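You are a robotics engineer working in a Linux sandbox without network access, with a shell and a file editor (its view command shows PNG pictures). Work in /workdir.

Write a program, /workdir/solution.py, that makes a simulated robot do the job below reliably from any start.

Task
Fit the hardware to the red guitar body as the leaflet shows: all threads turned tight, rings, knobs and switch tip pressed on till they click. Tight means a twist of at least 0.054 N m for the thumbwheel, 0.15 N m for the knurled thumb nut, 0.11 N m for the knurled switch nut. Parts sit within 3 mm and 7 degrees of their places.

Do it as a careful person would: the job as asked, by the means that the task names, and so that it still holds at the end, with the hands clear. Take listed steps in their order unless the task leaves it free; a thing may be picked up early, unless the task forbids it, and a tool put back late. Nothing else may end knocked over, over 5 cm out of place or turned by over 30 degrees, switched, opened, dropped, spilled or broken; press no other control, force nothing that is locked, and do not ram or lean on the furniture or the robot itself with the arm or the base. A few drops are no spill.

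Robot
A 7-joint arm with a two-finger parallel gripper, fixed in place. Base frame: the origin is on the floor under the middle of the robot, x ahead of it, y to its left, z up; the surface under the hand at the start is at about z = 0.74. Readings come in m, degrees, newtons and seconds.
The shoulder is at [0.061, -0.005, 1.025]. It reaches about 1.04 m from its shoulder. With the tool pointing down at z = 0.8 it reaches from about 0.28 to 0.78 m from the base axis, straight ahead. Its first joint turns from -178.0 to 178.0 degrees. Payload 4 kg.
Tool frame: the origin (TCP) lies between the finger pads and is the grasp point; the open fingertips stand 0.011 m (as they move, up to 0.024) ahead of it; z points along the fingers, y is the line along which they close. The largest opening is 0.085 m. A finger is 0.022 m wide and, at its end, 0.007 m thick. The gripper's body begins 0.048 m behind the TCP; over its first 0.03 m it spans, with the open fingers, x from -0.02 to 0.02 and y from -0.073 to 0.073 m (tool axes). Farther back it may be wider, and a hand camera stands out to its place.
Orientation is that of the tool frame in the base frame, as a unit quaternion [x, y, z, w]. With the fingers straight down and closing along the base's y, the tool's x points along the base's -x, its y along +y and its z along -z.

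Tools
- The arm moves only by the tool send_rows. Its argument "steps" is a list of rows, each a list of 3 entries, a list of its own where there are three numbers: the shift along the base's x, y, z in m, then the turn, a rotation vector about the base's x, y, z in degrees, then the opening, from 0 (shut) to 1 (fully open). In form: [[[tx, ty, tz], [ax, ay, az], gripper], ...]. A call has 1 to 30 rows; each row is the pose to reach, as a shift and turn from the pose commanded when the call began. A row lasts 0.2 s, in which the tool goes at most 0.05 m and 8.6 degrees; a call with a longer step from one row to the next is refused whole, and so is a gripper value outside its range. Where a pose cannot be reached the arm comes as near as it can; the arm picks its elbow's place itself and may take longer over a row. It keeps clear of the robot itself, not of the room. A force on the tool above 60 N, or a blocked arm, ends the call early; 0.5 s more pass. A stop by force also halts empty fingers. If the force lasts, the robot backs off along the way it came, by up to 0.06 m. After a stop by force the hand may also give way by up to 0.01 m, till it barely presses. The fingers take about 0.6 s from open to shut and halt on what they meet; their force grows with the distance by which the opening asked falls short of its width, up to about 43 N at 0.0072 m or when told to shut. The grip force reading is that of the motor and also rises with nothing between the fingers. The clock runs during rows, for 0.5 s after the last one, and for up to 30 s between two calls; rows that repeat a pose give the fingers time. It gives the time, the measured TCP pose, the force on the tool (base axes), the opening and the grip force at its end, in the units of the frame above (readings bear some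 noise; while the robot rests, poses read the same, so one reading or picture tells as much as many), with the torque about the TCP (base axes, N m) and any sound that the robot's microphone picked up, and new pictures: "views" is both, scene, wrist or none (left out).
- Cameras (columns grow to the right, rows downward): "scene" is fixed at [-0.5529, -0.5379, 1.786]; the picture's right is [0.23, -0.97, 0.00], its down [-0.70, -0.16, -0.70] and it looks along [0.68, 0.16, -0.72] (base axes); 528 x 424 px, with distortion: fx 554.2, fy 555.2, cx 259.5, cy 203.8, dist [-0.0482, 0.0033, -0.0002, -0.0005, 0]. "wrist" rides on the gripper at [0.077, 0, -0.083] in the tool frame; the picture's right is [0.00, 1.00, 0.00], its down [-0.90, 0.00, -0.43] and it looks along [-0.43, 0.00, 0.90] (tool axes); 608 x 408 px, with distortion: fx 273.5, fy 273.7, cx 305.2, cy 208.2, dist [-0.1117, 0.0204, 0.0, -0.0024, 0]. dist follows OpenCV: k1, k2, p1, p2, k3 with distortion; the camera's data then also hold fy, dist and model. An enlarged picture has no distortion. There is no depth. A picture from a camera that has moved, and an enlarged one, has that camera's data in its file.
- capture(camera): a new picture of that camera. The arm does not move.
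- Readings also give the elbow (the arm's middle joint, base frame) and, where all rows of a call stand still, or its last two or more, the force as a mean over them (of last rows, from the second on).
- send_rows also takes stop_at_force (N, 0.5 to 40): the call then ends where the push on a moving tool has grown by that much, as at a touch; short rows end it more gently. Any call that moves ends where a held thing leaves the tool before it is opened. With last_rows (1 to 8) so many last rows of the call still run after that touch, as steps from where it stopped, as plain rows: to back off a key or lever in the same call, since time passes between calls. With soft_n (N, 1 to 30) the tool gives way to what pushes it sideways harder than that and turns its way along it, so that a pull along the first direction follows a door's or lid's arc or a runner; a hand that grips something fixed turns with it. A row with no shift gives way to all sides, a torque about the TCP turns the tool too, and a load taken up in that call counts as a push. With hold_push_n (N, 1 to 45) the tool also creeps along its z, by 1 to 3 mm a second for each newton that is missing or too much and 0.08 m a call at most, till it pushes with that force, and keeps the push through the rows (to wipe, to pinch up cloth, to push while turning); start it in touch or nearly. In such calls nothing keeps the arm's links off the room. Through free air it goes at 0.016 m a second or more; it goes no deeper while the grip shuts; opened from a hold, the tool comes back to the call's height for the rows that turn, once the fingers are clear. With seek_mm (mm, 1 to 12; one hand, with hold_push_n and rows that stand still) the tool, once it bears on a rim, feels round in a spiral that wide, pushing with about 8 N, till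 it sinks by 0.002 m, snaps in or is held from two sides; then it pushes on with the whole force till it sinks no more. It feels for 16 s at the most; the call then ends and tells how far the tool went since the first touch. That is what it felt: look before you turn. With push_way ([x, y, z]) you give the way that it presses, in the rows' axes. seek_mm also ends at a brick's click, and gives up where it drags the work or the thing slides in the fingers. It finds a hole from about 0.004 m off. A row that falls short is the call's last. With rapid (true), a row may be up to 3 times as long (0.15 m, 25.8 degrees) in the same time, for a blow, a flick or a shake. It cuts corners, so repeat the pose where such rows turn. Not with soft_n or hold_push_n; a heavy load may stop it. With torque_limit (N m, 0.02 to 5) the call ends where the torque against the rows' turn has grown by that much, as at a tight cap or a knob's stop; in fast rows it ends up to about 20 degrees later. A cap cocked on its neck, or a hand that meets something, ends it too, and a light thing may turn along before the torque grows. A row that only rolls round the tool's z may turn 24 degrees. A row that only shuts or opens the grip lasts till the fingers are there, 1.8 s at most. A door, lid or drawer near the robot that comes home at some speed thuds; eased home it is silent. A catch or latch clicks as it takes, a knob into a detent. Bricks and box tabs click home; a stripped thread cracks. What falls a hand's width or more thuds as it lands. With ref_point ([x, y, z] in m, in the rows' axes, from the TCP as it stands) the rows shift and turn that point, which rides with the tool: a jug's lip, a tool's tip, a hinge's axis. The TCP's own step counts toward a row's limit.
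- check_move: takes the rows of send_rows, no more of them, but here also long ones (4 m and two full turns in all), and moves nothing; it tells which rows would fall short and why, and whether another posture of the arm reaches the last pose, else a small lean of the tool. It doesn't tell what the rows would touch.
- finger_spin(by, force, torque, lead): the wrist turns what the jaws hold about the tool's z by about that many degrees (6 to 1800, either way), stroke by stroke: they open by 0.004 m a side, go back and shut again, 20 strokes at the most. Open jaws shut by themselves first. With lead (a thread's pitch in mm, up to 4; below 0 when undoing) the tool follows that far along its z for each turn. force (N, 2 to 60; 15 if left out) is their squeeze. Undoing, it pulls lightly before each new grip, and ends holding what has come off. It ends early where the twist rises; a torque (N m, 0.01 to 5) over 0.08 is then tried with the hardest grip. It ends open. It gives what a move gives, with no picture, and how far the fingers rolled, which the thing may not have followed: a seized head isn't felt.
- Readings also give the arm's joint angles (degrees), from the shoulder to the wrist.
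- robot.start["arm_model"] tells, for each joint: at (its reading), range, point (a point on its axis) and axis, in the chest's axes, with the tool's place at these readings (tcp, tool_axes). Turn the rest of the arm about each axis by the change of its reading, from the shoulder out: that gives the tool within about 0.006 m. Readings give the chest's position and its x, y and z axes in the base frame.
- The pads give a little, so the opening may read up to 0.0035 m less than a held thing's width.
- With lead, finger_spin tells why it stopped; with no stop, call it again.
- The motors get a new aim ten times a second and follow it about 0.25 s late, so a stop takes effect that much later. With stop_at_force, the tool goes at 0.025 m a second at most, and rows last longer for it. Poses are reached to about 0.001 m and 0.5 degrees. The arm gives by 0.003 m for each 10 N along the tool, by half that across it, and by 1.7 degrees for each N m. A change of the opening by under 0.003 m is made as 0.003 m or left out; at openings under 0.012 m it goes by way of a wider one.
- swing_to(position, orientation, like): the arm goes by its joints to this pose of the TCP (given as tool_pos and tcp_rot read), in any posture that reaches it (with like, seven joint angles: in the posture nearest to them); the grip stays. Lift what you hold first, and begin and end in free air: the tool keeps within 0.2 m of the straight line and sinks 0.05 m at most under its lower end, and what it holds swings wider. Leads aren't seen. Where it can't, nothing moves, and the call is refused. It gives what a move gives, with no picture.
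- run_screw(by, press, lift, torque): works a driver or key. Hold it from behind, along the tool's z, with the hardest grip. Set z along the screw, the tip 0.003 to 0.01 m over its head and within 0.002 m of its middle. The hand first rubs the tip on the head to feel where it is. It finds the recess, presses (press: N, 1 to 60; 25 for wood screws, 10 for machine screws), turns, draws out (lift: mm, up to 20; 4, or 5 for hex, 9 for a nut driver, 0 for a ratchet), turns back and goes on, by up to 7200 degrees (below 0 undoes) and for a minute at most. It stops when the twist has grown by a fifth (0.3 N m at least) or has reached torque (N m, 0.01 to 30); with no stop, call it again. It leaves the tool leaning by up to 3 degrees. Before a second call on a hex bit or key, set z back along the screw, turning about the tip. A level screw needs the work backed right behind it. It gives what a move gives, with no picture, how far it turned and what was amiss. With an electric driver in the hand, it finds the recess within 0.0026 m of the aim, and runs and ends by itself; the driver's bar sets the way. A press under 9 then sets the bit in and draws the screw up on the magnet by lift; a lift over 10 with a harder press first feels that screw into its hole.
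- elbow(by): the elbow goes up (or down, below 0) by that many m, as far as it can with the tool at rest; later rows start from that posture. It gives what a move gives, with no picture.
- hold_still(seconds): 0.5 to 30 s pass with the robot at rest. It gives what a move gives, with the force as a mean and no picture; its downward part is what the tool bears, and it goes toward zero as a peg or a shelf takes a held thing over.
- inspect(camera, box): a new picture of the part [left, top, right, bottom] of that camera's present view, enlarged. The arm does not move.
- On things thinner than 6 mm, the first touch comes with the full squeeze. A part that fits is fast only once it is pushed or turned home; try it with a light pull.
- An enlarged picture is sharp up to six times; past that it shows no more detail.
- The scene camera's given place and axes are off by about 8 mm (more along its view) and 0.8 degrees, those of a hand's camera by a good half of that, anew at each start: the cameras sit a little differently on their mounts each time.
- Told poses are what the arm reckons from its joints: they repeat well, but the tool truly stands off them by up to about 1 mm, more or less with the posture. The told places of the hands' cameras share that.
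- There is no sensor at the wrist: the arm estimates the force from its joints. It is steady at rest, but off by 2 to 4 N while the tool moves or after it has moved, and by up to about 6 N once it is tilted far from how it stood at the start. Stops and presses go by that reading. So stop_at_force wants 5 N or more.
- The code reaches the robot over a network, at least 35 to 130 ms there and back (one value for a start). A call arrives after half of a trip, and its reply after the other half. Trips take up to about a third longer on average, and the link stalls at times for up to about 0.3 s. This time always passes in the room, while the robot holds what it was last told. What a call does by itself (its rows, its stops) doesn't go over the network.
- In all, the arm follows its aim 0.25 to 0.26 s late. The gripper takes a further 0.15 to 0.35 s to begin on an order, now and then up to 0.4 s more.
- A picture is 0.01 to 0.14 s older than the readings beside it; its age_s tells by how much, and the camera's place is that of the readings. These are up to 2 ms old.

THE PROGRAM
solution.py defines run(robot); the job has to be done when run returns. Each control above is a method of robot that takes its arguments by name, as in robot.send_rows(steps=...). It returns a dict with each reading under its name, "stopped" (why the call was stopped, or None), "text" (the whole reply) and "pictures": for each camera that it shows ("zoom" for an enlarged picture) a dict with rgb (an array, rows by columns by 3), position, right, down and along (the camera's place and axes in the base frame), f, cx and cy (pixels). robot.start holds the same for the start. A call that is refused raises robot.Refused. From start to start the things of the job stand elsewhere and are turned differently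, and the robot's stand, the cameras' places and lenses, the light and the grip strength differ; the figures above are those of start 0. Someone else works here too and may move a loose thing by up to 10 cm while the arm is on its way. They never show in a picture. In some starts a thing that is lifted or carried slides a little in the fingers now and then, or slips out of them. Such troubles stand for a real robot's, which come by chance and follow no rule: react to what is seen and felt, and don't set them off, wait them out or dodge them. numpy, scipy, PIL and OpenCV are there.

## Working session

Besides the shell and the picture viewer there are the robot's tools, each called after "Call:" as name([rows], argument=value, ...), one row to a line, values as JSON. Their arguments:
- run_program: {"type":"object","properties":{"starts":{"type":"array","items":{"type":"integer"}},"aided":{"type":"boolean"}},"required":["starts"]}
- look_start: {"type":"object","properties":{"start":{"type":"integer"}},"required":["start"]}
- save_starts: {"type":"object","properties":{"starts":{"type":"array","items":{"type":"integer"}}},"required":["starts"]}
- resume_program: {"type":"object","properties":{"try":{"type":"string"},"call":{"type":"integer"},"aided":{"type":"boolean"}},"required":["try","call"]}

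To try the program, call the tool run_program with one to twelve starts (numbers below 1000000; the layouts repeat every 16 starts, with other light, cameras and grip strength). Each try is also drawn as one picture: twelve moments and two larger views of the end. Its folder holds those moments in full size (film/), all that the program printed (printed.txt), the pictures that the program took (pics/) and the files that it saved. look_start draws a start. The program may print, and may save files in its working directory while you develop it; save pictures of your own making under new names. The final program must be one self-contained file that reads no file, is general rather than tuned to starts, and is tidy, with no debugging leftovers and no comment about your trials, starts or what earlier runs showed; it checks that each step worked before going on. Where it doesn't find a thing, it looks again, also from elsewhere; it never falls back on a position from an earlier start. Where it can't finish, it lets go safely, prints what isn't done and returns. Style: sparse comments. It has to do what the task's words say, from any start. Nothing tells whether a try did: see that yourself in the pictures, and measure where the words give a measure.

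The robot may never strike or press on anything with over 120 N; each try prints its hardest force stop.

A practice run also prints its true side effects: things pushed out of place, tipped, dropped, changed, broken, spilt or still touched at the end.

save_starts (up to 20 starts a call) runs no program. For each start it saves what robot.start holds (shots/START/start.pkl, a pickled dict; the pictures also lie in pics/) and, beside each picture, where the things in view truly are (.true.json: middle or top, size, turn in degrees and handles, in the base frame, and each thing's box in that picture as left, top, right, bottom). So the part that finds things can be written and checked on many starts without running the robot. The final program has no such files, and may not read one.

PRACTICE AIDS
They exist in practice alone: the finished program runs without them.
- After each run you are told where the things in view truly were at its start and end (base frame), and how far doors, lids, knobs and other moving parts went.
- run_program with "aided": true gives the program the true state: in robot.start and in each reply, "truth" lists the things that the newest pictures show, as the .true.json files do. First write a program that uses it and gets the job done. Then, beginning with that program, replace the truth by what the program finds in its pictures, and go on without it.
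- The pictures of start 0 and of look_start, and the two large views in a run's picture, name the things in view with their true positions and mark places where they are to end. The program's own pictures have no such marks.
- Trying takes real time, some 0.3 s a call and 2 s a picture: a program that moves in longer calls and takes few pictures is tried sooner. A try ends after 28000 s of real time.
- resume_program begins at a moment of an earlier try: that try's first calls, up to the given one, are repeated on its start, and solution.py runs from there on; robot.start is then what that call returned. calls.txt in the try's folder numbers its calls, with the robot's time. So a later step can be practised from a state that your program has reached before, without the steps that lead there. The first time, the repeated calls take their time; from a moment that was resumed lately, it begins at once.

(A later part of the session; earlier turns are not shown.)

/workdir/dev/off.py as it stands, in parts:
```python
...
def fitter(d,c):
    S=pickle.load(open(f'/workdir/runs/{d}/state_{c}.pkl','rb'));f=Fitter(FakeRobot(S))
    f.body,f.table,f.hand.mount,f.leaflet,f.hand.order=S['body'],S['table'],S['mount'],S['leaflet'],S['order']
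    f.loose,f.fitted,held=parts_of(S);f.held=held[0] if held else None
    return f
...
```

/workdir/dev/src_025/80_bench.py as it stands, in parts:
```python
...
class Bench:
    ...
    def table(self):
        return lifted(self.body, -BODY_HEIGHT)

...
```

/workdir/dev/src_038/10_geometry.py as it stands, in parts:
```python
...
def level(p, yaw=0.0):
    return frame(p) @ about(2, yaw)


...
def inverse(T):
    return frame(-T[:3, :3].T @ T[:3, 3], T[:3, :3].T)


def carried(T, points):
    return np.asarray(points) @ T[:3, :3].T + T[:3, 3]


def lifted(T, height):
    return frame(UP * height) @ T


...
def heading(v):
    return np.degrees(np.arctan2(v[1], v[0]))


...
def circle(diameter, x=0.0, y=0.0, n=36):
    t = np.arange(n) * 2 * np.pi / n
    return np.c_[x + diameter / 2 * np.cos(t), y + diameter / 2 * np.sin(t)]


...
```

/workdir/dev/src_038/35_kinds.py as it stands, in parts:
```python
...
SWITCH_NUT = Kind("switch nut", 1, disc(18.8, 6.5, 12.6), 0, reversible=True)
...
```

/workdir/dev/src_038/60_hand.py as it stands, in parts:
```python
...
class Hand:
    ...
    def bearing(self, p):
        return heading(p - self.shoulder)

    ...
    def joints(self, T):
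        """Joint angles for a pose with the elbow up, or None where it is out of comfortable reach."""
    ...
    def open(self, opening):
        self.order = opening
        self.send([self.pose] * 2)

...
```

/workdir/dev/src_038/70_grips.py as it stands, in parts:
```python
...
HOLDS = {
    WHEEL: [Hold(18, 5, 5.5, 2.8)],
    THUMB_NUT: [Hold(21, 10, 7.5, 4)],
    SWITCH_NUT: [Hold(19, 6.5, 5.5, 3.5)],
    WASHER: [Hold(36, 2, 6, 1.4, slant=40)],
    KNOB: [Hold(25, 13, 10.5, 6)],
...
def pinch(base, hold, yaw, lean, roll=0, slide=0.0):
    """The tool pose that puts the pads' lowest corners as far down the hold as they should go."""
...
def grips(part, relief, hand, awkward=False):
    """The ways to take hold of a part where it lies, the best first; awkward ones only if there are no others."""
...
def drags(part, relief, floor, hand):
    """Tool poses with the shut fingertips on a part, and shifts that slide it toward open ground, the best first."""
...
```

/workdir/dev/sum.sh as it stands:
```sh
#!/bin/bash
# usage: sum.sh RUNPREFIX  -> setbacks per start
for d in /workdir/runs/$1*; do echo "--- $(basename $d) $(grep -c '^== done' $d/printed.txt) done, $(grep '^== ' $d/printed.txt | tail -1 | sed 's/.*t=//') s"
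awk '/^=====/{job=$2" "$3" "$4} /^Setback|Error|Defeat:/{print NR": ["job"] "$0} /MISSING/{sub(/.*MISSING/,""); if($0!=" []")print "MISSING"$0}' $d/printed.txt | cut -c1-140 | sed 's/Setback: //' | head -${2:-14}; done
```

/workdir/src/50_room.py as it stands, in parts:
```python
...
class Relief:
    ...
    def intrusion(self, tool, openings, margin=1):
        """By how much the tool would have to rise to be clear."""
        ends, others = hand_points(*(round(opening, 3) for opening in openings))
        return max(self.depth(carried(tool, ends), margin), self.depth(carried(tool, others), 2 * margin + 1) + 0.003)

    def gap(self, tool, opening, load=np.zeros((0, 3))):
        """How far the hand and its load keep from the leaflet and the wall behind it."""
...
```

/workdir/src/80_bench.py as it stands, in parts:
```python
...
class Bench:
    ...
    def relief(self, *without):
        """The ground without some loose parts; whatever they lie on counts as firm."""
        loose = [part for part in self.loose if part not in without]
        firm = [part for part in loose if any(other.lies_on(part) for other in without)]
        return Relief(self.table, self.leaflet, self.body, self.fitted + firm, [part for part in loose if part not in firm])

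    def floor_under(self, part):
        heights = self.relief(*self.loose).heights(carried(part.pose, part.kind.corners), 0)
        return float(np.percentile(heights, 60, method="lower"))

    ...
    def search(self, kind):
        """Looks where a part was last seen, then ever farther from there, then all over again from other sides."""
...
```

```bash
cd /workdir && sed -n '86,130p' runs/039_start106/printed.txt | cut -c1-220; echo ......; sed -n '580,700p' runs/039_start103/printed.txt | cut -c1-220
```

```text
 [214] hindrance None
 [218] watch [360.  179.7  -0.1] rot[-0.   0.  67.3] sup 0.99
 [219] approach switch nut final=False risk=0.0 cost=8.5 tilt=30 width=19 open=30 held=[-10.    0.   25.5]
   #221 send stop_a=8 p[358.3 176.  -18.5] F[1.3 1.4 0.5] w30.0 j=48,12  
 [223] grasp w=18.9 g=36
DROP switch nut [ 54.  125.5  79.7] t=500 w=9
 [225] set_aside FAILED sup [0.99, 0.99]
Setback: the arm was held up on its way (the held thing left the tool).
Also, the switch nut has slipped out of the fingers.
loc 0.89  [230] check_body [0. 0. 0.] rot[0. 0. 0.] seen [(0.89, '[-0.6 -0.2  0.3] rot[-0.  -0.3 -0.1]')]
   suspect n=19 top=1.11 score=0.84 at [ 97.6 135.9   7.4] z.up=1.00
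 [244] hunt [ 97.9 135.6   0. ] found [('switch nut', '[ 97.8 136.    4.1] rot[   4.5    1.1 -153.7]', 0.84)]
  FOUND score 0.84 tilt 3 no truth
 [244] scan [ 54.  125.5   0. ] found [('switch nut', '[ 97.8 136.    4.1] rot[   4.5    1.1 -153.7]', 0.84)]
 [244] hindrance None
 [244] approach FAILED sup [0.34, 0.8]
Setback: the switch nut cannot be gripped where it seems to lie.
loc 0.89  [249] check_body [0. 0. 0.] rot[0. 0. 0.] seen [(0.89, '[-0.6 -0.2  0.5] rot[-0.1 -0.1 -0.1]')]
   suspect n=19 top=1.11 score=0.86 at [ 97.3 135.7   7.1] z.up=1.00
 [264] hunt [ 97.2 135.5   0. ] found [('switch nut', '[ 97.2 135.6   3.8] rot[-1.3  2.6 53.7]', 0.8)]
  FOUND score 0.80 tilt 3 no truth
 [264] scan [ 97.6 135.9   0. ] found [('switch nut', '[ 97.2 135.6   3.8] rot[-1.3  2.6 53.7]', 0.8)]
 [264] hindrance None
 [264] approach FAILED sup [0.46, 0.87]
Setback: the switch nut cannot be gripped where it seems to lie.
loc 0.88  [269] check_body [0. 0. 0.] rot[0. 0. 0.] seen [(0.88, '[-0.5 -0.1 -0.7] rot[-0.1 -0.5 -0. ]')]
   suspect n=20 top=1.11 score=0.88 at [ 97.3 136.2   7.8] z.up=1.00
 [282] hunt [ 97.1 135.4   0. ] found [('switch nut', '[ 97.2 136.4   4.6] rot[  2.4   3.3 -72. ]', 0.76)]
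  FOUND score 0.76 tilt 4 no truth
 [282] scan [ 97.3 135.7   0. ] found [('switch nut', '[ 97.2 136.4   4.6] rot[  2.4   3.3 -72. ]', 0.76)]
 [282] hindrance None
 [282] approach FAILED sup [0.45, 0.85]
Setback: the switch nut cannot be gripped where it seems to lie.
loc 0.9  [287] check_body [0. 0. 0.] rot[0. 0. 0.] seen [(0.9, '[-0.7 -0.2 -0.4] rot[-0.  -0.4 -0. ]')]
 [298] take_stock ['switch nut']
   suspect n=19 top=1.11 score=0.86 at [ 97.3 135.5   7.6] z.up=0.99
   suspect n=1 top=0.62 score=0.36 at [113.8 117.5  59.9] z.up=0.02
 [318] hunt [ 97.1 135.5   0. ] found [('switch nut', '[ 97.2 135.2   4.4] rot[-4.   5.  77.3]', 0.68)]
  FOUND score 0.68 tilt 6 no truth
 [318] scan [ 97.3 136.2   0. ] found [('switch nut', '[ 97.2 135.2   4.4] rot[-4.   5.  77.3]', 0.68)]
 [318] hindrance None
 [318] approach FAILED sup [0.85, 0.31]
Setback: the switch nut cannot be gripped where it seems to lie.
loc 0.9  [323] check_body [0. 0. 0.] rot[0. 0. 0.] seen [(0.88, '[-0.5 -0.9 -0.8] rot[-0.1 -0.4 -0.1]')]
   suspect n=19 top=1.11 score=0.87 at [ 97.6 135.9   7.8] z.up=1.00
......
== done at call 1627 t=3176
===== pickguard (48.8, -73.3)
 [1627] hindrance None
 [1630] watch [276.8 128.7   8.4] rot[-0.  -0.   0.1] sup 0.98
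 [1631] approach pickguard final=False risk=0.0 cost=9.5 tilt=38 width=46 open=56 held=[-8.1  2.  19.1]
   #1633 send stop_a=8 p[272.1 131.6 -18.2] F[ 0.1  0.4 -1.5] w55.5 j=67,-76  
   #1634 send stop_a=8 p[272.  131.6 -17. ] F[-0.1 -0.4  0.6] w55.5 j=68,-76  
 [1636] grasp w=45.2 g=59
DROP pickguard [164.7 124.7  86.8] t=3196 w=37
 [1639] set_aside FAILED sup [0.98, 0.98]
Setback: the arm was held up on its way (the held thing left the tool).
Also, the pickguard has slipped out of the fingers.
loc 0.0  [1644] check_body [-1.   0.7  0. ] rot[-0.  -0.   0.1] seen [(0.72, '[-1.   0.7  0. ] rot[-0.  -0.   0.1]')]
   suspect n=20 top=1.09 score=0.92 at [189.2 129.    5.5] z.up=1.00
 [1658] hunt [188.7 129.2   0. ] found [('pickguard', '[189.2 129.    4.3] rot[ -0.7   0.3 -26.5]', 0.92)]
  FOUND score 0.92 tilt 1 true [190.3 127.8   5. ] tilt 0 off 2
 [1658] scan [164.7 124.7   0. ] found [('pickguard', '[189.2 129.    4.3] rot[ -0.7   0.3 -26.5]', 0.92)]
 [1658] hindrance None
 [1661] watch [189.1 129.1   4.5] rot[ -0.2   0.  -26.5] sup 0.60
 [1662] approach pickguard final=False risk=8.2 cost=24.2 tilt=15 width=46 open=76 held=[27.  -3.  16.6]
   #1664 send stop_a=8 p[210.  118.6 -18.1] F[ 1.9 -0.4  0. ] w76.0 j=74,108  
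   #1665 send stop_a=7 p[209.5 117.7 -24.1] F[0.3 1.3 1.4] w76.0 j=72,108  
   #1666 send stop_a=8 p[209.9 118.5 -18.4] F[ 1.1 -1.3 -0.4] w76.0 j=73,108  
 [1667] grasp FAILED sup [0.8, 0.6]
Setback: the pickguard was not gripped.
loc 0.0  [1673] check_body [0. 0. 0.] rot[0. 0. 0.] seen [(0.73, '[ 0.4 -0.5 -0. ] rot[-0.   0.  -0.3]')]
   suspect n=20 top=0.97 score=0.92 at [188.8 128.2   5.7] z.up=1.00
 [1687] hunt [188.3 128.4   0. ] found [('pickguard', '[188.8 128.1   4.4] rot[ -0.7   0.4 -27.3]', 0.92)]
  FOUND score 0.92 tilt 1 true [189.6 127.1   5. ] tilt 0 off 1
 [1687] scan [189.1 129.1   0. ] found [('pickguard', '[188.8 128.1   4.4] rot[ -0.7   0.4 -27.3]', 0.92)]
 [1687] hindrance None
   #1692 send stop_a=6 p[199.3 143.7 -13.5] F[ 2.1 -0.4  2.5] w0.0 j=63,6 row 19: touch 
   #1693 send hold_p=6 p[199.5 143.2 -13.7] F[2.2 0.9 6.4] w0.0 j=63,6  
   #1694 send hold_p=6 stop_a=12 p[206.7 140.2 -14.6] F[4.  1.1 3.8] w0.0 j=64,7  
 [1695] approach FAILED sup [0.44, 0.97]
Setback: the pickguard had to be dragged to a better place.
loc 0.0  [1700] check_body [0. 0. 0.] rot[0. 0. 0.] seen [(0.73, '[ 0.4 -0.8 -0. ] rot[ 0.   0.  -0.3]')]
   suspect n=20 top=0.97 score=0.92 at [189.7 127.9   5.5] z.up=1.00
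 [1714] hunt [189.2 128.    0. ] found [('pickguard', '[189.7 127.9   4.3] rot[ -0.4   0.3 -27.7]', 0.92)]
  FOUND score 0.92 tilt 0 true [191.  127.1   5. ] tilt 0 off 2
 [1714] scan [198.8 123.5   0. ] found [('pickguard', '[189.7 127.9   4.3] rot[ -0.4   0.3 -27.7]', 0.92)]
 [1714] hindrance None
 [1717] watch [189.6 128.    4.3] rot[ -0.2   0.  -27.8] sup 0.60
   #1723 send stop_a=6 p[200.  143.9 -13.8] F[ 0.5 -0.7  0.7] w0.0 j=64,8 row 18: touch 
   #1724 send hold_p=6 p[200.2 143.9 -14.2] F[-0.4  1.8  5.9] w0.0 j=64,8  
   #1725 send hold_p=6 stop_a=12 p[218.1 136.1 -15.4] F[3.4 0.  4.4] w0.0 j=64,10  
 [1726] approach FAILED sup [0.81, 0.6]
Setback: the pickguard had to be dragged to a better place.
loc 0.0  [1731] check_body [0. 0. 0.] rot[0. 0. 0.] seen [(0.7, '[ 0.3 -0.5 -0. ] rot[ 0.   0.  -0.3]')]
 [1742] take_stock ['pickguard']
   suspect n=20 top=1.12 score=0.94 at [194.  126.4   5.2] z.up=1.00
 [1757] hunt [193.5 127.    0. ] found [('pickguard', '[193.9 126.4   4. ] rot[ -0.9   4.3 -28.6]', 0.94)]
  FOUND score 0.94 tilt 4 true [195.2 125.7   5. ] tilt 5 off 1
 [1757] scan [209.5 118.7   0. ] found [('pickguard', '[193.9 126.4   4. ] rot[ -0.9   4.3 -28.6]', 0.94)]
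 [1757] hindrance None
 [1761] watch [194.1 125.9   4.5] rot[ -3.2   5.6 -28.5] sup 0.96
   #1766 send stop_a=6 p[210.4 129.2 -14.9] F[1.7 0.7 2.6] w0.0 j=72,51 row 19: touch 
   #1767 send hold_p=6 p[210.4 129.2 -15.1] F[1.4 2.  5.3] w0.0 j=72,51  
   #1768 send hold_p=6 stop_a=12 p[229.3 121.7 -16.7] F[3.1 3.5 6.7] w0.0 j=73,53  
 [1769] approach FAILED sup [0.83, 0.96]
Setback: the pickguard had to be dragged to a better place.
loc 0.54  [1774] check_body [0. 0. 0.] rot[0. 0. 0.] seen [(0.72, '[ 0.1 -0.1  0. ] rot[ 0. -0.  0.]')]
   suspect n=20 top=1.12 score=0.97 at [194.3 126.1   6. ] z.up=1.00
 [1788] hunt [193.7 126.8   0. ] found [('pickguard', '[194.2 126.2   4.7] rot[  2.3   3.3 -28.8]', 0.97)]
  FOUND score 0.97 tilt 4 true [195.2 125.7   5. ] tilt 5 off 1
 [1788] scan [214.1 116.6   0. ] found [('pickguard', '[194.2 126.2   4.7] rot[  2.3   3.3 -28.8]', 0.97)]
 [1788] hindrance None
 [1792] watch [194.3 126.    4.5] rot[ -1.5   4.8 -28.6] sup 0.94
 [1793] approach pickguard final=False risk=4.2 cost=19.4 tilt=15 width=46 open=79 held=[-27.2   3.   12.6]
   #1795 send stop_a=8 p[216.3 113.3 -22.7] F[1.3 1.1 0.1] w79.2 j=75,-66  
   #1796 send stop_a=8 p[216.1 115.  -21.6] F[ 1.  -0.2  0.7] w79.2 j=76,-66  
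   #1797 send  p[219.7 118.6 -14. ] F[ 1.9 -0.8  0.7] w36.9 j=76,-66 row 2: the held thing left the tool 
 [1797] grasp FAILED sup [0.96, 0.94]
Setback: the pickguard was not gripped.
loc 0.0  [1802] check_body [0. 0. 0.] rot[0. 0. 0.] seen [(0.71, '[-0.3 -0.1  0. ] rot[ 0.   0.  -0.1]')]
   suspect n=20 top=1.08 score=0.92 at [193.9 122.7   5.3] z.up=1.00
 [1816] hunt [193.1 123.1   0. ] found [('pickguard', '[193.8 122.7   4. ] rot[ -2.    4.8 -31.7]', 0.92)]
  FOUND score 0.92 tilt 5 true [194.5 122.1   5. ] tilt 5 off 1
 [1816] scan [194.4 126.    0. ] found [('pickguard', '[193.8 122.7   4. ] rot[ -2.    4.8 -31.7]', 0.92)]
 [1816] hindrance None
 [1820] watch [193.9 122.3   4.4] rot[ -2.7   5.7 -31.7] sup 0.95
   #1826 send stop_a=6 p[210.4 125.4 -15.1] F[ 0.4 -1.1  1.2] w0.0 j=70,53 row 19: touch 
   #1827 send hold_p=6 p[210.4 125.5 -15.4] F[-0.1  0.9  5.1] w0.0 j=70,53  
   #1828 send hold_p=6 stop_a=12 p[228.8 118.8 -16.8] F[ 3.7 -0.5  5.6] w0.0 j=73,54  
 [1829] approach FAILED sup [0.92, 0.95]
Setback: the pickguard had to be dragged to a better place.
loc 0.0  [1834] check_body [0. 0. 0.] rot[0. 0. 0.] seen [(0.72, '[-0.3 -0.2  0. ] rot[ 0.  -0.  -0.1]')]
   suspect n=20 top=1.08 score=0.92 at [194.1 122.6   5.4] z.up=1.00
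 [1848] hunt [193.6 123.4   0. ] found [('pickguard', '[194.  122.6   4.1] rot[ -1.9   4.8 -31.7]', 0.92)]
  FOUND score 0.92 tilt 5 true [194.5 122.1   5. ] tilt 5 off 1
 [1848] scan [214. 113.   0.] found [('pickguard', '[194.  122.6   4.1] rot[ -1.9   4.8 -31.7]', 0.92)]
 [1848] hindrance None
 [1852] watch [194.1 122.1   4.5] rot[ -3.4   5.9 -31.6] sup 0.95
   #1858 send stop_a=6 p[211.1 125.2 -15.1] F[2.2 0.2 2. ] w0.0 j=71,55 row 19: touch 
   #1859 send hold_p=6 p[211.  125.1 -15.4] F[1.7 2.1 5.9] w0.0 j=71,55  
   #1860 send hold_p=6 stop_a=12 p[229.1 117.7 -16.6] F[ 5.1 -0.2  6.1] w0.0 j=72,56  
 [1861] approach FAILED sup [0.85, 0.95]
Setback: the pickguard had to be dragged to a better place.
loc 0.0  [1866] check_body [0. 0. 0.] rot[0. 0. 0.] seen [(0.72, '[-0.2 -0.2  0. ] rot[ 0.  -0.  -0.1]')]
   suspect n=20 top=1.09 score=0.93 at [194.2 122.6   6.5] z.up=0.99
 [1880] hunt [193.7 123.2   0. ] found [('pickguard', '[194.1 122.5   5.3] rot[ -5.6   4.8 -31.6]', 0.93)]
  FOUND score 0.93 tilt 7 true [195.2 121.4   5. ] tilt 5 off 2
 [1880] scan [214.2 112.8   0. ] found [('pickguard', '[194.1 122.5   5.3] rot[ -5.6   4.8 -31.6]', 0.93)]
 [1880] hindrance None
   #1885 send stop_a=6 p[211.2 126.6 -14.9] F[ 1.1 -0.8  1.3] w0.0 j=73,56 row 21: touch 
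   #1886 send hold_p=6 p[211.1 126.7 -15.2] F[0.6 1.1 5.3] w0.0 j=73,56  
   #1887 send hold_p=6 stop_a=12 p[229.8 118.5 -16.8] F[2.2 1.2 6.1] w0.0 j=73,58  
 [1888] approach FAILED sup [0.4, 0.88]
Setback: the pickguard had to be dragged to a better place.
loc 0.0  [1893] check_body [0. 0. 0.] rot[0. 0. 0.] seen [(0.71, '[-0.2 -0.3  0. ] rot[ 0.  -0.  -0.1]')]
 [1904] take_stock ['pickguard']
   suspect n=20 top=1.09 score=0.93 at [194.5 122.6   5.4] z.up=1.00
 [1919] hunt [194.  123.2   0. ] found [('pickguard', '[194.4 122.6   4.1] rot[ -1.5   4.6 -31.7]', 0.93)]
  FOUND score 0.93 tilt 5 true [195.2 121.4   5. ] tilt 5 off 1
 [1919] scan [214.2 113.3   0. ] found [('pickguard', '[194.4 122.6   4.1] rot[ -1.5   4.6 -31.7]', 0.93)]
 [1919] hindrance None
 [1923] watch [194.3 122.2   4.2] rot[ -2.8   5.2 -31.6] sup 0.91
   #1928 send stop_a=6 p[205.1 138.3 -14.2] F[ 0.8 -0.1  1.9] w0.0 j=62,4 row 18: touch 
   #1929 send hold_p=6 p[205.  137.8 -14.4] F[-0.4  0.6  5.9] w0.0 j=62,4  
   #1930 send hold_p=6 stop_a=12 p[212.4 135.  -14.8] F[3.4 0.6 3.4] w0.0 j=62,4  
 [1931] approach FAILED sup [0.87, 0.91]
```

```bash
cd /workdir && cat dev/show.py; python3 dev/show.py 3 0.6 039_start106:230,234,238,241,244 039_start103:1644,1651,1655,1658,1661 2>&1 | tail -3
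```

```text
# usage: show.py cols scale run:call ...   -> v/a.png
exec(open('/workdir/dev/off.py').read())
cols,sc=int(sys.argv[1]),float(sys.argv[2]);ims=[];C={}
for a in sys.argv[3:]:
    r,cs=a.split(':');d=glob.glob(f'/workdir/runs/{r}')[0]
    if d not in C: C[d]={e['call']:e for e in loadrun(d)['log'] if 'pic' in e}
    for c in cs.split(','):
        c=int(c) if c!='last' else max(C[d]);k=min(C[d],key=lambda x:abs(x-c));im=np.ascontiguousarray(C[d][k]['view'].rgb).copy()
        cv2.putText(im,f'{r} {k}',(4,16),0,.55,(0,255,0),2);ims.append(im)
sheet(ims,cols,'/workdir/v/a.png',sc)
```

View /workdir/v/a.png

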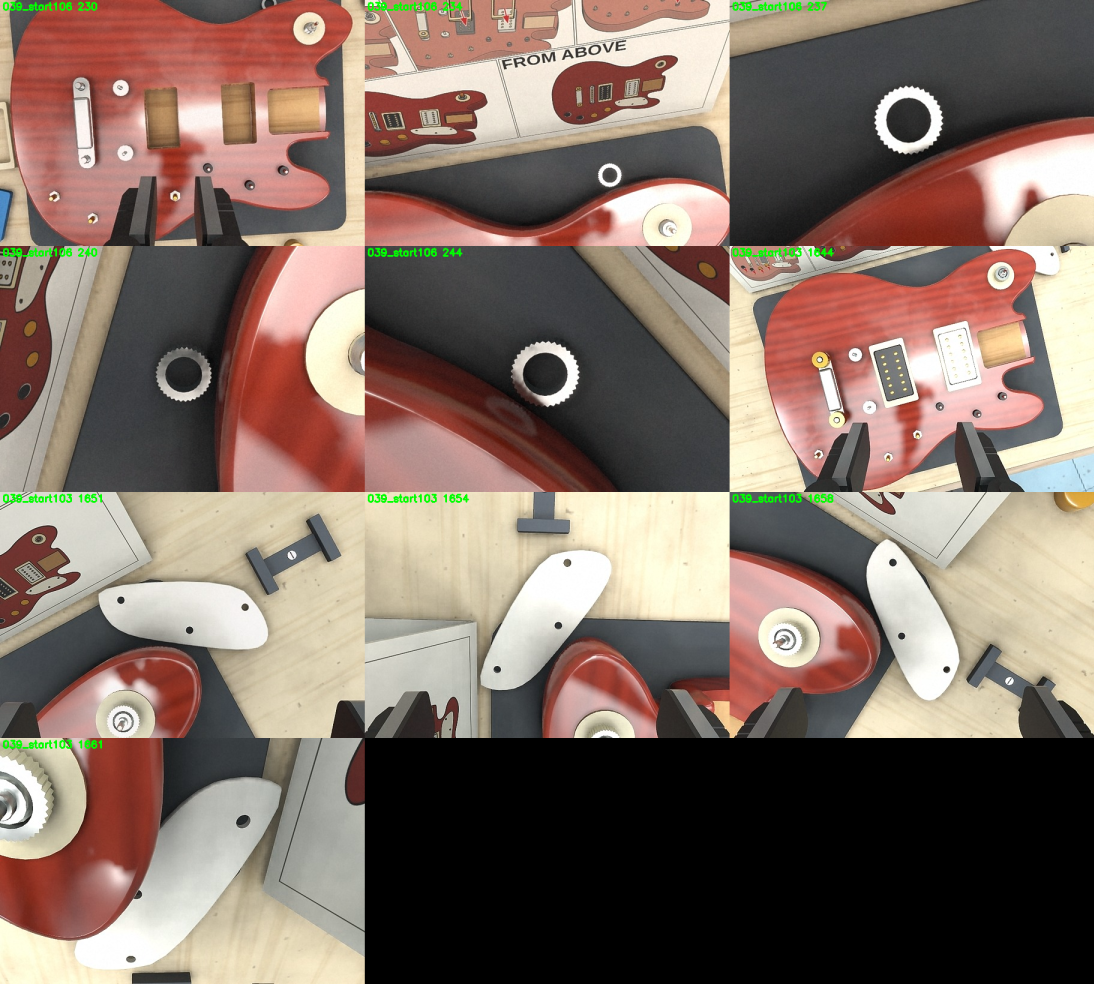

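```bash
cd /workdir && ls runs/039_start106/*.pkl runs/039_start103/state_16* && cat > /tmp/t.py <<'EOF'
exec(open('/workdir/dev/off.py').read())
import re,collections
def last(d,c): return max(n for n in (int(re.findall(r'state_(\d+)',f)[0]) for f in glob.glob(f'/workdir/runs/{d}/state_*.pkl')) if n<=c)
d='039_start106';f=fitter(d,last(d,230));p=next(p for p in f.loose if p.kind is SWITCH_NUT);hand=f.hand
p.pose=f.table@level([.0973,.1357,.004]);relief=f.relief(p)
print('shoulder in table',carried(inverse(f.table),hand.shoulder),f.leaflet)
print(len(grips(p,relief,hand)),len(list(islice(drags(p,relief,f.floor_under(p),hand),8))))
hold=HOLDS[SWITCH_NUT][0];base=p.pose
for lean in (-30,-20,-15,-8,0,10,20,30,38):
    row=''
    for yaw in range(-180,180,10):
        T=pinch(base,hold,yaw+90,lean)
        j=hand.joints(lifted(T,.01));i=relief.intrusion(T,(hold.width,hold.width+.005),1);g=relief.gap(T,.024)
        row+=('I' if i>.002 else 'G' if g<.002 else 'j' if not j else '+')+' '
    print(f'{lean:4d}',row)
print('outward',hand.bearing(p.middle)-heading(base[:3,0])-90)
z=relief.z[400+60:400+200,650+20:650+220][::-1];im=cv2.applyColorMap(np.uint8(np.clip((z-.73)*3500,0,255)),2)
im=cv2.resize(im,None,fx=4,fy=4,interpolation=0);cv2.circle(im,(int((97.3-20)*4),int((200-135.7)*4)),38,(255,255,255),2);cv2.imwrite('/workdir/v/a.png',im)
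EOF
timeout 300 python3 /tmp/t.py; grep -n "def finger_boxes" -A22 src/*.py | cut -d- -f3- | cut -c1-170; grep -n "def pointing" -A8 src/10_geometry.py
```

```text
runs/039_start103/state_1627.pkl
runs/039_start106/log.pkl
runs/039_start106/state_152.pkl
runs/039_start106/state_176.pkl
runs/039_start106/state_214.pkl
runs/039_start106/state_26.pkl
runs/039_start106/state_89.pkl
shoulder in table [-0.06 -0.58  0.28] [np.float64(-0.23599999999999993), np.float64(0.19399999999999995)]
0 0
 -30 I I I I I I I I I I I I I I I I I I I I I I I I I I I I I I I I I I I I 
 -20 I I I I I I I I I I I I I I I I I I I I I I I I I I I I I I I I I I I I 
 -15 I I I I I I I I I I I I I I I I I I I I I I I I I I I I I I I I I I I I 
  -8 I I I I I I I I I I I I I I I I I I I I I I I I I I I I I I I I I I I I 
   0 I I I I I I I I I I I I I I I I I I I I I I I I I I I I I I I I I I I I 
  10 I I I I I I I I I I I I I I I I I I I I I I I I I I I I I I I I I I I I 
  20 I I I I I I I I I I I I I I I I I I I I I I I I I I I I I I I I I I I I 
  30 I I I I I I I I I I I I I I I I I I I I I I I I I I I I I I I I I I I I 
  38 I I I I I I I I I I I I I I I I I I I I I I I I I I I I I I I I I I I I 
outward -12.603297057378796
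src/20_view.py:74:def finger_boxes(opening, grow=0.0):
    """Corners of convex pieces that enclose the two fingers, in the tool frame, from the tips back."""
    tip, y = fingertip(opening), opening / 2

    def section(x, inner, outer, z):
        return box([-x - grow, x + grow], [inner - grow / 2, outer + grow], [z + grow])
    heel, knee = section(0.0135, y, y + 0.021, tip - 0.034), section(0.02, y, y + 0.033, tip - 0.046)
    pieces = [(section(0.011, y, y + 0.0075, tip), section(0.011, y, y + 0.0075, tip - 0.038)),
              (section(0.008, y + 0.006, y + 0.014, tip - 0.009), heel), (heel, knee),
              (knee, section(0.02, 0, y / 3 + 0.063, -0.075)),
              (section(0.02, 0, y / 3 + 0.063, -0.075), section(0.02, 0, y / 3 + 0.055, -0.097))]
    return [np.vstack(piece) * (1, side, 1) for piece in pieces for side in (1, -1)]


def correlate(field, templates):
    """Slides each centred template over the field."""
    h, w = field.shape
    size = [fft.next_fast_len(n + len(templates[0])) for n in (h, w)]
    spectrum = fft.fft2(field.astype(np.complex64), size)
    for template in templates:
        c = len(template) // 2
        kernel = fft.fft2(np.conj(template[::-1, ::-1]).astype(np.complex64), size)
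        yield fft.ifft2(spectrum * kernel).real[c:c + h, c:c + w]
105:def pointing(p, yaw, lean=0.0):
106-    """Tool pose, fingers down, camera side toward yaw; lean tips the fingers toward that side."""
107-    return level(p, yaw) @ about(0, 180) @ about(1, lean)
108-
109-
110-def circle(diameter, x=0.0, y=0.0, n=36):
111-    t = np.arange(n) * 2 * np.pi / n
112-    return np.c_[x + diameter / 2 * np.cos(t), y + diameter / 2 * np.sin(t)]
113-
```

View /workdir/v/a.png

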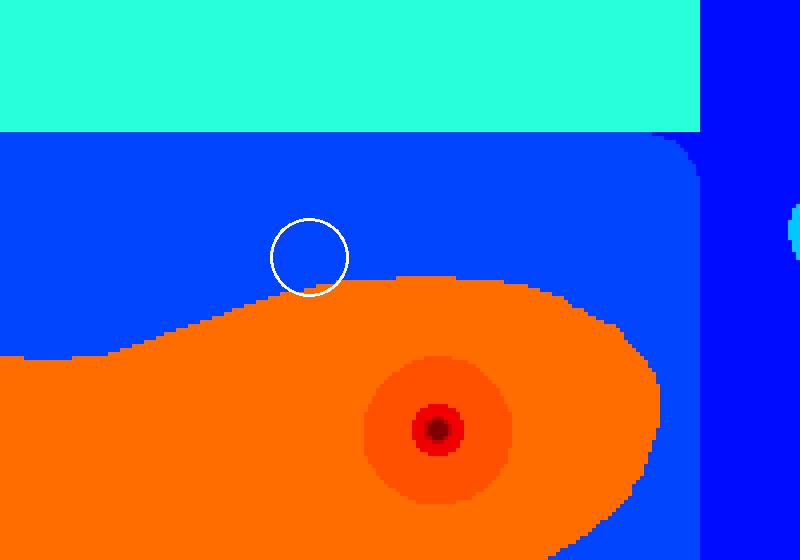

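```bash
cd /workdir && cat src/30_shapes.py | sed -n '60,110p'
```

```text
            points.append(p)
            tangents.append(t)
        return np.vstack(points), np.vstack(tangents)


BODY_OUTLINE = np.array([
    (-225, 9), (-224, -38), (-221, -57), (-216, -75), (-204, -103), (-190, -123), (-178, -135), (-167, -142),
    (-142, -154), (-114, -159), (-98, -158), (-85, -156), (-59, -148), (-40, -138), (-6, -116), (5, -110), (15, -107),
    (23, -106), (36, -107), (72, -118), (96, -122), (117, -121), (131, -117), (149, -105), (152, -99), (151, -90),
    (148, -84), (142, -77), (131, -71), (116, -65), (110, -61), (105, -54), (105, -46), (107, -43), (113, -40),
    (147, -38), (153, -33), (155, -14), (154, 30), (150, 37), (142, 42), (141, 49), (149, 57), (168, 69), (176, 77),
    (181, 87), (183, 95), (183, 101), (181, 107), (173, 116), (158, 124), (150, 127), (129, 129), (107, 128),
    (92, 125), (44, 109), (33, 108), (21, 109), (10, 112), (-8, 119), (-38, 138), (-54, 145), (-83, 154), (-101, 157),
    (-115, 157), (-131, 156), (-144, 153), (-163, 145), (-182, 131), (-191, 122), (-201, 108), (-213, 82),
    (-222, 49)], float)
STUDS = [(-133, 41), (-133, -41)]
POSTS = [(-89, 37), (-89, -37)]
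SWITCH = (129, 92)
POTS = [(-177, -84), (-134, -113), (-83, -113), (-35, -92)]
PEGS = [(5, -61), (53, -84), (93, -69)]
CAVITIES = [(-45, 0), (45, 0)]
CAVITY_DEPTH = 20
NECK_POCKET = rounded(78, 54, 4, 119, 0), -16
MAT = rounded(429, 331, 12, -21, 0), 4
TABLE = rounded(899, 580, 1, -20, 93), 0
FREE_PATCHES = [(-183, 5), (15, 76), (-105, 103)]
TABLE_PATCHES = [*product(range(-415, -270, 28), range(-145, 210, 32)), *product(range(240, 381, 28), range(-145, 60, 32))]
RIMS = {at: (rounded(39.3, 71.3, 3, *at), 0) for at in CAVITIES}
CAVITY_RIMS = Shape([], RIMS.values(), step=2.5)
CAVITY_WALLS = Shape([Solid(rounded(*block, 0.1, x + dx, dy), -CAVITY_DEPTH, 0, step=10) for x, _ in CAVITIES
                      for block, dx, dy in [((24, 120), -31.7, 0), ((24, 120), 31.7, 0),
                                            ((80, 40), 0, -55.7), ((80, 40), 0, 55.7)]])


def collar(at, diameter, z0, z1):
    return [Solid(circle(diameter, *at), z0, z1, step=0.8, foot=False)]


def pin(at, diameter, z0, z1, chamfer, top):
    return collar(at, diameter, z0, z1 - chamfer) + [
        Solid(circle(diameter, *at), z1 - chamfer, z1, top / diameter, 0.6, foot=False)]


FITTINGS = {at: collar(at, 13.4, 0, 2.1) + pin(at, 7.9, 2.1, 21.1, 1.6, 6) for at in STUDS}
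FITTINGS.update({at: collar(at, 9.4, 0, 3.1) + pin(at, 4, 3.1, 19.1, 1.3, 2) for at in POSTS})
FITTINGS.update({at: collar(at, 10.5, 0, 7.2) + pin(at, 4.4, 7.2, 13.2, 1.3, 2.6) for at in PEGS})
FITTINGS.update({at: pin(at, 6, 2.3, 12.2, 1.3, 4.2) for at in POTS})
FITTINGS[SWITCH] = pin(SWITCH, 11.7, 0, 9, 1.3, 10) + collar(SWITCH, 5.9, 9, 12.1) + pin(SWITCH, 3.6, 12.1, 21, 1.1, 2.2)
BODY_FEATURES = Shape(sum(FITTINGS.values(), []), RIMS.values())
BODY_LINES = Shape([Solid(BODY_OUTLINE, -42, -4, step=2)], [(BODY_OUTLINE * 0.98, 0), (NECK_POCKET[0], 0)], 2)
TABLE_LINES = Shape([], [MAT, TABLE, (rounded(421, 240, 1, -20, 295), 0)], 2)
```

```bash
cd /workdir && cat > dev/dragstat.py <<'EOF'
import re,glob,sys,numpy as np
num=lambda s:np.array([float(x) for x in s.split()])
for d in sorted(x for r in sys.argv[1:] for x in glob.glob(f'/workdir/runs/{r}*')):
    L=open(d+'/printed.txt').read().split('\n');pos=None;out=[]
    for i,l in enumerate(L):
        m=re.search(r"hunt .*found \[\('([a-z ]+)', '\[([^\]]+)\] rot\[([^\]]+)\]",l)
        if m: pos=num(m[2])
        if 'had to be dragged' in l and l.startswith('Setback'):
            ps=[num(re.search(r' p\[([^\]]+)\]',x)[1]) for x in L[i-5:i] if 'hold_p=6' in x]
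            nxt=next((m for x in L[i:] if (m:=re.search(r"hunt .*found \[\('([a-z ]+)', '\[([^\]]+)\]",x))),None)
            if len(ps)==2 and nxt and pos is not None: out.append(f"{l.split()[2]}{pos.round().astype(int).tolist()} {np.linalg.norm((ps[1]-ps[0])[:2]):.0f}->{np.linalg.norm((num(nxt[2])-pos)[:2]):.0f}")
    if out: print(d.split('/')[-1],'; '.join(out[:9]))
EOF
python3 dev/dragstat.py 033 034 035 036 037 039; for s in 107 110 105; do dev/sum.sh 039_start$s 30 | grep -v "held thing left"; done
```

```text
033_start10 switch[50, -22, 26] 12->4; switch[48, -19, 30] 24->8; switch[52, -12, 30] 9->4; switch[54, -9, 30] 10->4; switch[56, -6, 30] 10->4; switch[55, -9, 30] 10->4; switch[89, 22, 30] 28->6; switch[95, 23, 34] 22->7; switch[88, 25, 34] 18->1
033_start9 switch[51, -23, 26] 11->5; switch[88, 19, 30] 36->1; switch[87, 19, 34] 34->2; switch[85, 19, 34] 34->3; switch[82, 17, 34] 33->3; switch[80, 15, 34] 34->7; switch[80, 8, 34] 22->4; switch[80, 4, 34] 22->4; switch[80, 0, 34] 34->11
036_start48 switch[124, 185, 28] 11->5; switch[128, 182, 29] 8->13
036_start50 switch[273, 30, 0] 10->10; switch[265, 35, 0] 8->9
036_start62 knob[-178, 179, 31] 7->26; knob[-152, 200, 32] 10->10; knob[-193, 187, 32] 4->64
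039_start103 thumbwheel[-229, -51, 4] 33->1; thumbwheel[-229, -52, 4] 35->4; thumbwheel[-230, -56, 4] 34->7; pickguard[189, 128, 4] 8->1; pickguard[190, 128, 4] 20->4; pickguard[194, 126, 4] 20->0; pickguard[194, 123, 4] 20->0; pickguard[194, 123, 4] 20->0; pickguard[194, 122, 5] 20->0
039_start107 switch[85, 76, 46] 10->8; switch[80, 82, 45] 11->9; switch[74, 88, 46] 10->8; switch[69, 95, 46] 9->9
039_start110 thumbwheel[-329, -48, 0] 33->34
039_start97 switch[125, 68, 46] 36->31
--- 039_start107 20 done, 2764 s
56: [thumbwheel (-89, -37)] the thumbwheel has slipped out of the fingers.
94: [switch washer (129,] the switch washer had to be dragged to a better place.
105: [switch washer (129,] the switch washer had to be dragged to a better place.
117: [switch washer (129,] the switch washer had to be dragged to a better place.
131: [switch washer (129,] the switch washer had to be dragged to a better place.
214: [thumb nut (-133,] the thumb nut has slipped out of the fingers.
288: [black pickup (-45,] the pickup has slipped out of the fingers.
378: [ring (45, 0)] the ring has slipped out of the fingers.
455: [switch tip (129,] the switch tip is not fast.
--- 039_start110 20 done, 3539 s
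18: [thumbwheel (-89, 37)] the thumbwheel has slipped out of the fingers.
64: [thumbwheel (-89, -37)] the thumbwheel has something in the fingers' way.
75: [thumbwheel (-89, -37)] the thumbwheel has something in the fingers' way.
92: [thumbwheel (-89, -37)] the thumbwheel has something in the fingers' way.
104: [thumbwheel (-89, -37)] the thumbwheel had to be dragged to a better place.
119: [thumbwheel (-89, -37)] the thumbwheel has slipped out of the fingers.
183: [switch nut (129,] the switch nut has slipped out of the fingers.
231: [thumb nut (-133,] the thumb nut has slipped out of the fingers.
325: [pad (45, 0)] the pad has slipped out of the fingers.
344: [black pickup (-45,] the pickup has slipped out of the fingers.
420: [pickguard (48.8, -73.3)] the pickguard was not gripped.
494: [bridge (-89, 0)] the bridge was not gripped.
--- 039_start105 20 done, 2300 s
36: [thumbwheel (-89, -37)] the thumbwheel has slipped out of the fingers.
91: [tailpiece (-133, 0)] the tailpiece has slipped out of the fingers.
104: [tailpiece (-133, 0)] the tailpiece has something in the fingers' way.
118: [tailpiece (-133, 0)] the tailpiece has something in the fingers' way.
152: [tailpiece (-133, 0)] the tailpiece has slipped out of the fingers.
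275: [pad (45, 0)] the pad has slipped out of the fingers.
303: [silver pickup (45,] the pickup was not gripped.
386: [bridge (-89, 0)] the bridge has slipped out of the fingers.
```

```bash
cd /workdir && cat src/40_fit.py; sed -n 1,72p src/20_view.py; grep -n "def along" -A14 src/10_geometry.py
```

```text
# ---------------------------------------------------------------- fitting shapes to pictures

def edge_field(rgb, seen, soft):
    """Saturated edge strength with twice the edge's direction as its phase."""
    gx, gy = (cv2.Sobel(rgb, cv2.CV_32F, *d) / 8 for d in ((1, 0), (0, 1)))
    z = (gx * gx - gy * gy).sum(-1) + 2j * (gx * gy).sum(-1)
    return z / (np.abs(z) + soft ** 2) * cv2.erode(seen.astype(np.uint8), np.ones((3, 3)))


def edge_template(points, tangents, step, radius):
    template = np.zeros((2 * radius + 1,) * 2, np.complex64)
    uv = points[:, :2] / step + radius
    phase = -np.exp(2j * np.arctan2(tangents[:, 1], tangents[:, 0])) / len(uv)
    i, w = np.floor(uv).astype(int), uv % 1
    for a in (0, 1):
        for b in (0, 1):
            np.add.at(template, (i[:, 1] + b, i[:, 0] + a), phase * abs(1 - a - w[:, 0]) * abs(1 - b - w[:, 1]))
    return template


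class Match:
    """The visible edges of a posed shape, paired with edges in a view."""

    def __init__(self, view, shape, pose, reach):
        self.view = view
        eye = carried(inverse(pose), view.camera[:3, 3])
        points, tangents = shape.edges(eye)
        uv = view.project(carried(pose, points))
        seen = view.shows(uv) & ~view.screened(carried(pose, points))
        self.points, uv = points[seen], uv[seen]
        self.scale = view.f / np.linalg.norm(eye - points.mean(0))
        self.reach = max(2.0, reach * self.scale)
        if len(uv):
            way = unit(view.project(carried(pose, self.points + 1e-4 * tangents[seen])) - uv)
            self.normal = way[:, ::-1] * (1, -1)
            self.pair(uv)

    def pair(self, uv):
        d = np.arange(-self.reach - 1.5, self.reach + 1.6, 0.5)
        line = uv[:, None] + d[:, None] * self.normal[:, None]
        side = 1.5 * self.normal[:, None, ::-1] * (-1, 1)
        colours = sum(self.view.sample(line + k * side) for k in (-1, 0, 1)) / 3
        g = np.linalg.norm(colours[:, 2:] - colours[:, :-2], axis=2)
        mid, d = g[:, 1:-1], d[2:-2]
        peaks = ((mid >= g[:, 2:]) & (mid >= g[:, :-2])) * mid
        i, n = (np.sqrt(peaks) * np.exp(-(d / self.reach) ** 2)).argmax(1), np.arange(len(uv))
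        a, b, c = g[n, i], g[n, i + 1], g[n, i + 2]
        self.offset = d[i] + 0.5 * np.clip(0.5 * (a - c) / np.minimum(a - 2 * b + c, -1e-6), -1, 1)
        self.target = uv + self.offset[:, None] * self.normal
        self.ridges = peaks ** 2 / (peaks ** 2 + 25)
        self.weight = self.ridges[n, i]

    def misses(self, pose, camera=None):
        return ((self.view.project(carried(pose, self.points), camera) - self.target) * self.normal).sum(1)

    def merits(self, shifts, blur):
        """Summed edge strength for rows of shifts (px) along the normals."""
        sigma = max(1.2, 2 * blur * self.scale)
        ridges = ndimage.gaussian_filter1d(self.ridges, sigma, mode="constant") * sigma * 2.5
        columns = np.clip(np.round(2 * (shifts + self.reach - 0.5)).astype(int), 0, ridges.shape[1] - 1)
        return np.minimum(ridges, 1)[np.arange(len(ridges)), columns].sum(1)


def matches_of(views, shape, pose, reach):
    return [m for m in (Match(view, shape, pose, reach * MM) for view in views) if len(m.points)]


def slopes(function, x):
    return np.array([function(x + e) - function(x - e) for e in np.eye(len(x)) * 1e-6]).T / 2e-6


def settle(misses, weight, scale, x, centre, spread, rounds=3):
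    """Robust least squares with a Gaussian prior on x."""
    for _ in range(rounds):
        r, J = misses(x), slopes(misses, x)
        w = weight / (scale ** 2 + r ** 2)
        x = x - np.linalg.solve(J.T @ (J * w[:, None]) + np.diag(spread ** -2.0),
                                J.T @ (w * r) + (x - centre) / spread ** 2)
    return x


def scatter(matches, posed, spread):
    """The best of many trial poses, drawn ever closer together."""
    random, best = np.random.default_rng(0), np.zeros(6)
    rates = [slopes(lambda v: m.misses(posed(v)), best) for m in matches]
    count = sum(len(m.points) for m in matches)
    for width, blur in ((1.0, 0.35), (0.45, 0.22), (0.2, 0.12)):
        trials = np.vstack([best, best + random.normal(size=(1200, 6)) * spread * width])
        merit = sum(m.merits(trials @ J.T, blur * MM) for m, J in zip(matches, rates)) / count
        best = trials[(merit - 0.004 * ((trials / spread) ** 2).sum(1)).argmax()]
    return best


def edge_hits(views, shape, pose, slack=1.0):
    """How well the pictures bear out each point on the shape's visible edges."""
    return np.concatenate([np.zeros(0)] + [m.weight * (np.abs(m.offset) < slack * max(1.0, 0.35 * MM * m.scale))
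                                           for m in matches_of(views, shape, pose, 0.7 * slack)])


def support(views, shape, pose):
    hits = edge_hits(views, shape, pose)
    return hits.mean() if len(hits) > 15 else 0.0


def refine(views, shape, pose, spread, axes=np.eye(4), search=True):
    """Fits a pose; spread is its doubt in mm and degrees along axes given in the shape's frame."""
    spread = np.maximum(np.r_[np.multiply(spread[:3], MM), np.radians(spread[3:])], 1e-6)
    x, before, after = np.zeros(6), pose @ axes, inverse(axes)

    def posed(v):
        return before @ nudge(v) @ after
    matches = matches_of(views, shape, pose, 3 * spread[:3].max() / MM + 2) if search else []
    if matches:
        x = scatter(matches, posed, spread)
    for reach in (0.9, 0.6, 0.4):
        matches = matches_of(views, shape, posed(x), reach)
        if matches:
            x = settle(lambda v: np.concatenate([m.misses(posed(v)) for m in matches]),
                       np.concatenate([m.weight for m in matches]),
                       np.concatenate([np.full(len(m.points), max(0.6, m.reach / 4)) for m in matches]),
                       x, np.zeros(6), spread, rounds=2)
    return posed(x)


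def rough_body(view):
    """The body's pose from its red silhouette."""
    step = 0.006
    xs, ys = np.arange(-0.7, 1.1, step), np.arange(-1.0, 1.0, step)
    rgb, seen = view.rectified(grid(xs, ys, TABLE_Z + 0.8 * BODY_HEIGHT))
    red = np.clip((rgb[..., 0] / (rgb[..., 1:].max(-1) + 8) - 1.15) / 0.35, 0, 1)
    yaws = np.arange(-180, 180, 3)
    templates = []
    for yaw in yaws:
        corners = BODY_OUTLINE @ about(2, yaw)[:2, :2].T * MM / step + 45
        inside = cv2.fillPoly(np.zeros((91, 91), np.uint8), [np.int32(np.round(corners))], 1)
        templates.append((2.0 * inside - cv2.dilate(inside, np.ones((7, 7)))) / inside.sum())
    scores = correlate((2 * red - 1) * seen, templates)
    score, yaw, at = max((s.max(), yaw, s.argmax()) for yaw, s in zip(yaws, scores))
    row, col = divmod(at, len(xs))
    return score, level([xs[col], ys[row], TABLE_Z + BODY_HEIGHT], yaw)


def locate_body(view, guess, reach=0.03, turn=8, heights=range(-20, 21, 4)):
    """The body's pose from the rims of its two pickup cavities."""
    step = 0.001
    span = np.arange(-0.08 - reach, 0.08 + reach, step)
    points, tangents = CAVITY_RIMS.edges(UP)
    yaws = np.arange(-turn, turn + 0.1, 1.0)
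    templates = [edge_template(carried(about(2, a), points), carried(about(2, a), tangents), step, 80) for a in yaws]
    found = []
    for z in np.multiply(heights, MM):
        field = edge_field(*view.rectified(carried(guess, grid(span, span, z))), soft=6)
        _, yaw, at = max((s.max(), yaw, s.argmax()) for yaw, s in zip(yaws, correlate(field, templates)))
        row, col = divmod(at, len(span))
        pose = refine([view], CAVITY_RIMS, guess @ level([span[col], span[row], z], yaw), (1, 1, 3, 0.5, 0.5, 0.7))
        found.append((support([view], CAVITY_RIMS, pose), pose))
    return max(found, key=lambda f: f[0])


def calibrate(views, poses):
    """The hand camera's mount and the body's pose that suit all the views."""
    def mount(v):
        return NOMINAL_MOUNT @ nudge(v[:6])

    def body(v):
        return start @ nudge(v[6:])
    start = level(np.r_[np.mean([T[:2, 3] for T in poses], 0), TABLE_Z + BODY_HEIGHT], heading(poses[0][:3, 0]))
    matches = [Match(view, CAVITY_RIMS, pose, 0.6 * MM) for view, pose in zip(views, poses)]
    spread = np.r_[[0.005] * 3, [0.01] * 3, 0.05, 0.05, 2e-5, 2e-5, 2e-5, 0.1]
    x = np.zeros(12)
    for scale in (30, 5, 1):
        x = settle(lambda v: np.concatenate([m.misses(body(v), m.view.tool @ mount(v)) for m in matches]),
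                   np.concatenate([m.weight for m in matches]), scale, x, np.zeros(12), spread)
    error = max(np.median(np.abs(m.misses(body(x), m.view.tool @ mount(x)))) / m.scale for m in matches)
    return mount(x), body(x), error


# ---------------------------------------------------------------- pictures

NOMINAL_MOUNT = frame([0.077, 0, -0.0824]) @ about(1, -25.47) @ about(2, 90)


def told_pose(picture):
    axes = np.array([picture[k] for k in ("right", "down", "along")]).T
    return frame(picture["position"], Rotation.from_matrix(axes).as_matrix())


class View:
    """A picture and the pose of its camera."""

    def __init__(self, picture, camera, tool=None, opening=None):
        self.rgb = picture["rgb"]
        self.smooth = cv2.GaussianBlur(self.rgb.astype(np.float32), (0, 0), 0.9)
        self.size = np.array(self.rgb.shape[1::-1])
        self.f = picture["f"]
        self.centre = np.array([picture["cx"], picture["cy"]])
        self.k = picture.get("dist", (0, 0))[:2]
        self.camera, self.tool, self.opening = camera, tool, opening
        self.screens = []
        self.clear = np.ones(self.rgb.shape[:2], np.uint8)
        if tool is not None:
            for box in finger_boxes(opening, 0.001):
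                self.blank(carried(tool, box))

    def blank(self, corners):
        hull = cv2.convexHull(np.clip(self.project(corners), -9000, 9000).astype(np.int32))
        cv2.fillConvexPoly(self.clear, hull, 0)

    def project(self, points, camera=None):
        q = carried(inverse(self.camera if camera is None else camera), points)
        n = q[..., :2] / np.maximum(q[..., 2:], 0.005)
        if self.k[0]:
            r2 = np.minimum((n * n).sum(-1, keepdims=True), 2.0)
            n = n * (1 + self.k[0] * r2 + self.k[1] * r2 * r2)
        return n * self.f + self.centre

    def shows(self, uv, margin=3):
        inside = ((uv >= margin) & (uv < self.size - 1 - margin)).all(-1)
        i = np.clip(uv, 0, self.size - 1).astype(int)
        return inside & (self.clear[i[..., 1], i[..., 0]] > 0)

    def screened(self, points):
        """Which points lie behind the posed shapes listed in screens."""
        hidden = np.zeros(len(points), bool)
        for shape, pose in self.screens:
            back = inverse(pose)
            for solid in shape.solids:
                hidden |= solid.hides(carried(back, points), carried(back, self.camera[:3, 3]))
        return hidden

    def sample(self, uv):
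        flat = uv.astype(np.float32).reshape(len(uv), -1, 2)
        colours = cv2.remap(self.smooth, flat, None, cv2.INTER_LINEAR, borderMode=cv2.BORDER_REPLICATE)
        return colours.reshape(uv.shape[:-1] + (3,))

    def rectified(self, points):
        uv = self.project(points)
        return self.sample(uv), self.shows(uv)


def fingertip(opening):
    """How far the fingertips stand ahead of the TCP."""
    return 0.0104 + np.sqrt(0.0575 ** 2 - (opening / 2 - 0.0055) ** 2) - 0.044


def box(x, y, z):
    return np.array([(a, b, c) for a in x for b in y for c in z], float)

123:def along(outline, z, step):
124-    """Evenly spaced points and tangents (m) on a closed outline given in mm."""
125-    ring = np.vstack([outline, outline[:1]]).astype(float)
126-    s = np.r_[0, np.cumsum(np.linalg.norm(np.diff(ring, axis=0), axis=1))]
127-    n = max(12, int(s[-1] / step))
128-    at = (np.arange(n) + 0.5) * s[-1] / n
129-
130-    def point(t):
131-        return np.c_[np.interp(t % s[-1], s, ring[:, 0]), np.interp(t % s[-1], s, ring[:, 1]), np.full(n, z)]
132-    return point(at) * MM, unit(point(at + 0.3) - point(at - 0.3))
133-
134-
135-def padded(points, margin):
136-    return np.vstack([points + (x, y, 0) for x in (-margin, margin) for y in (-margin, margin)])
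137-
```

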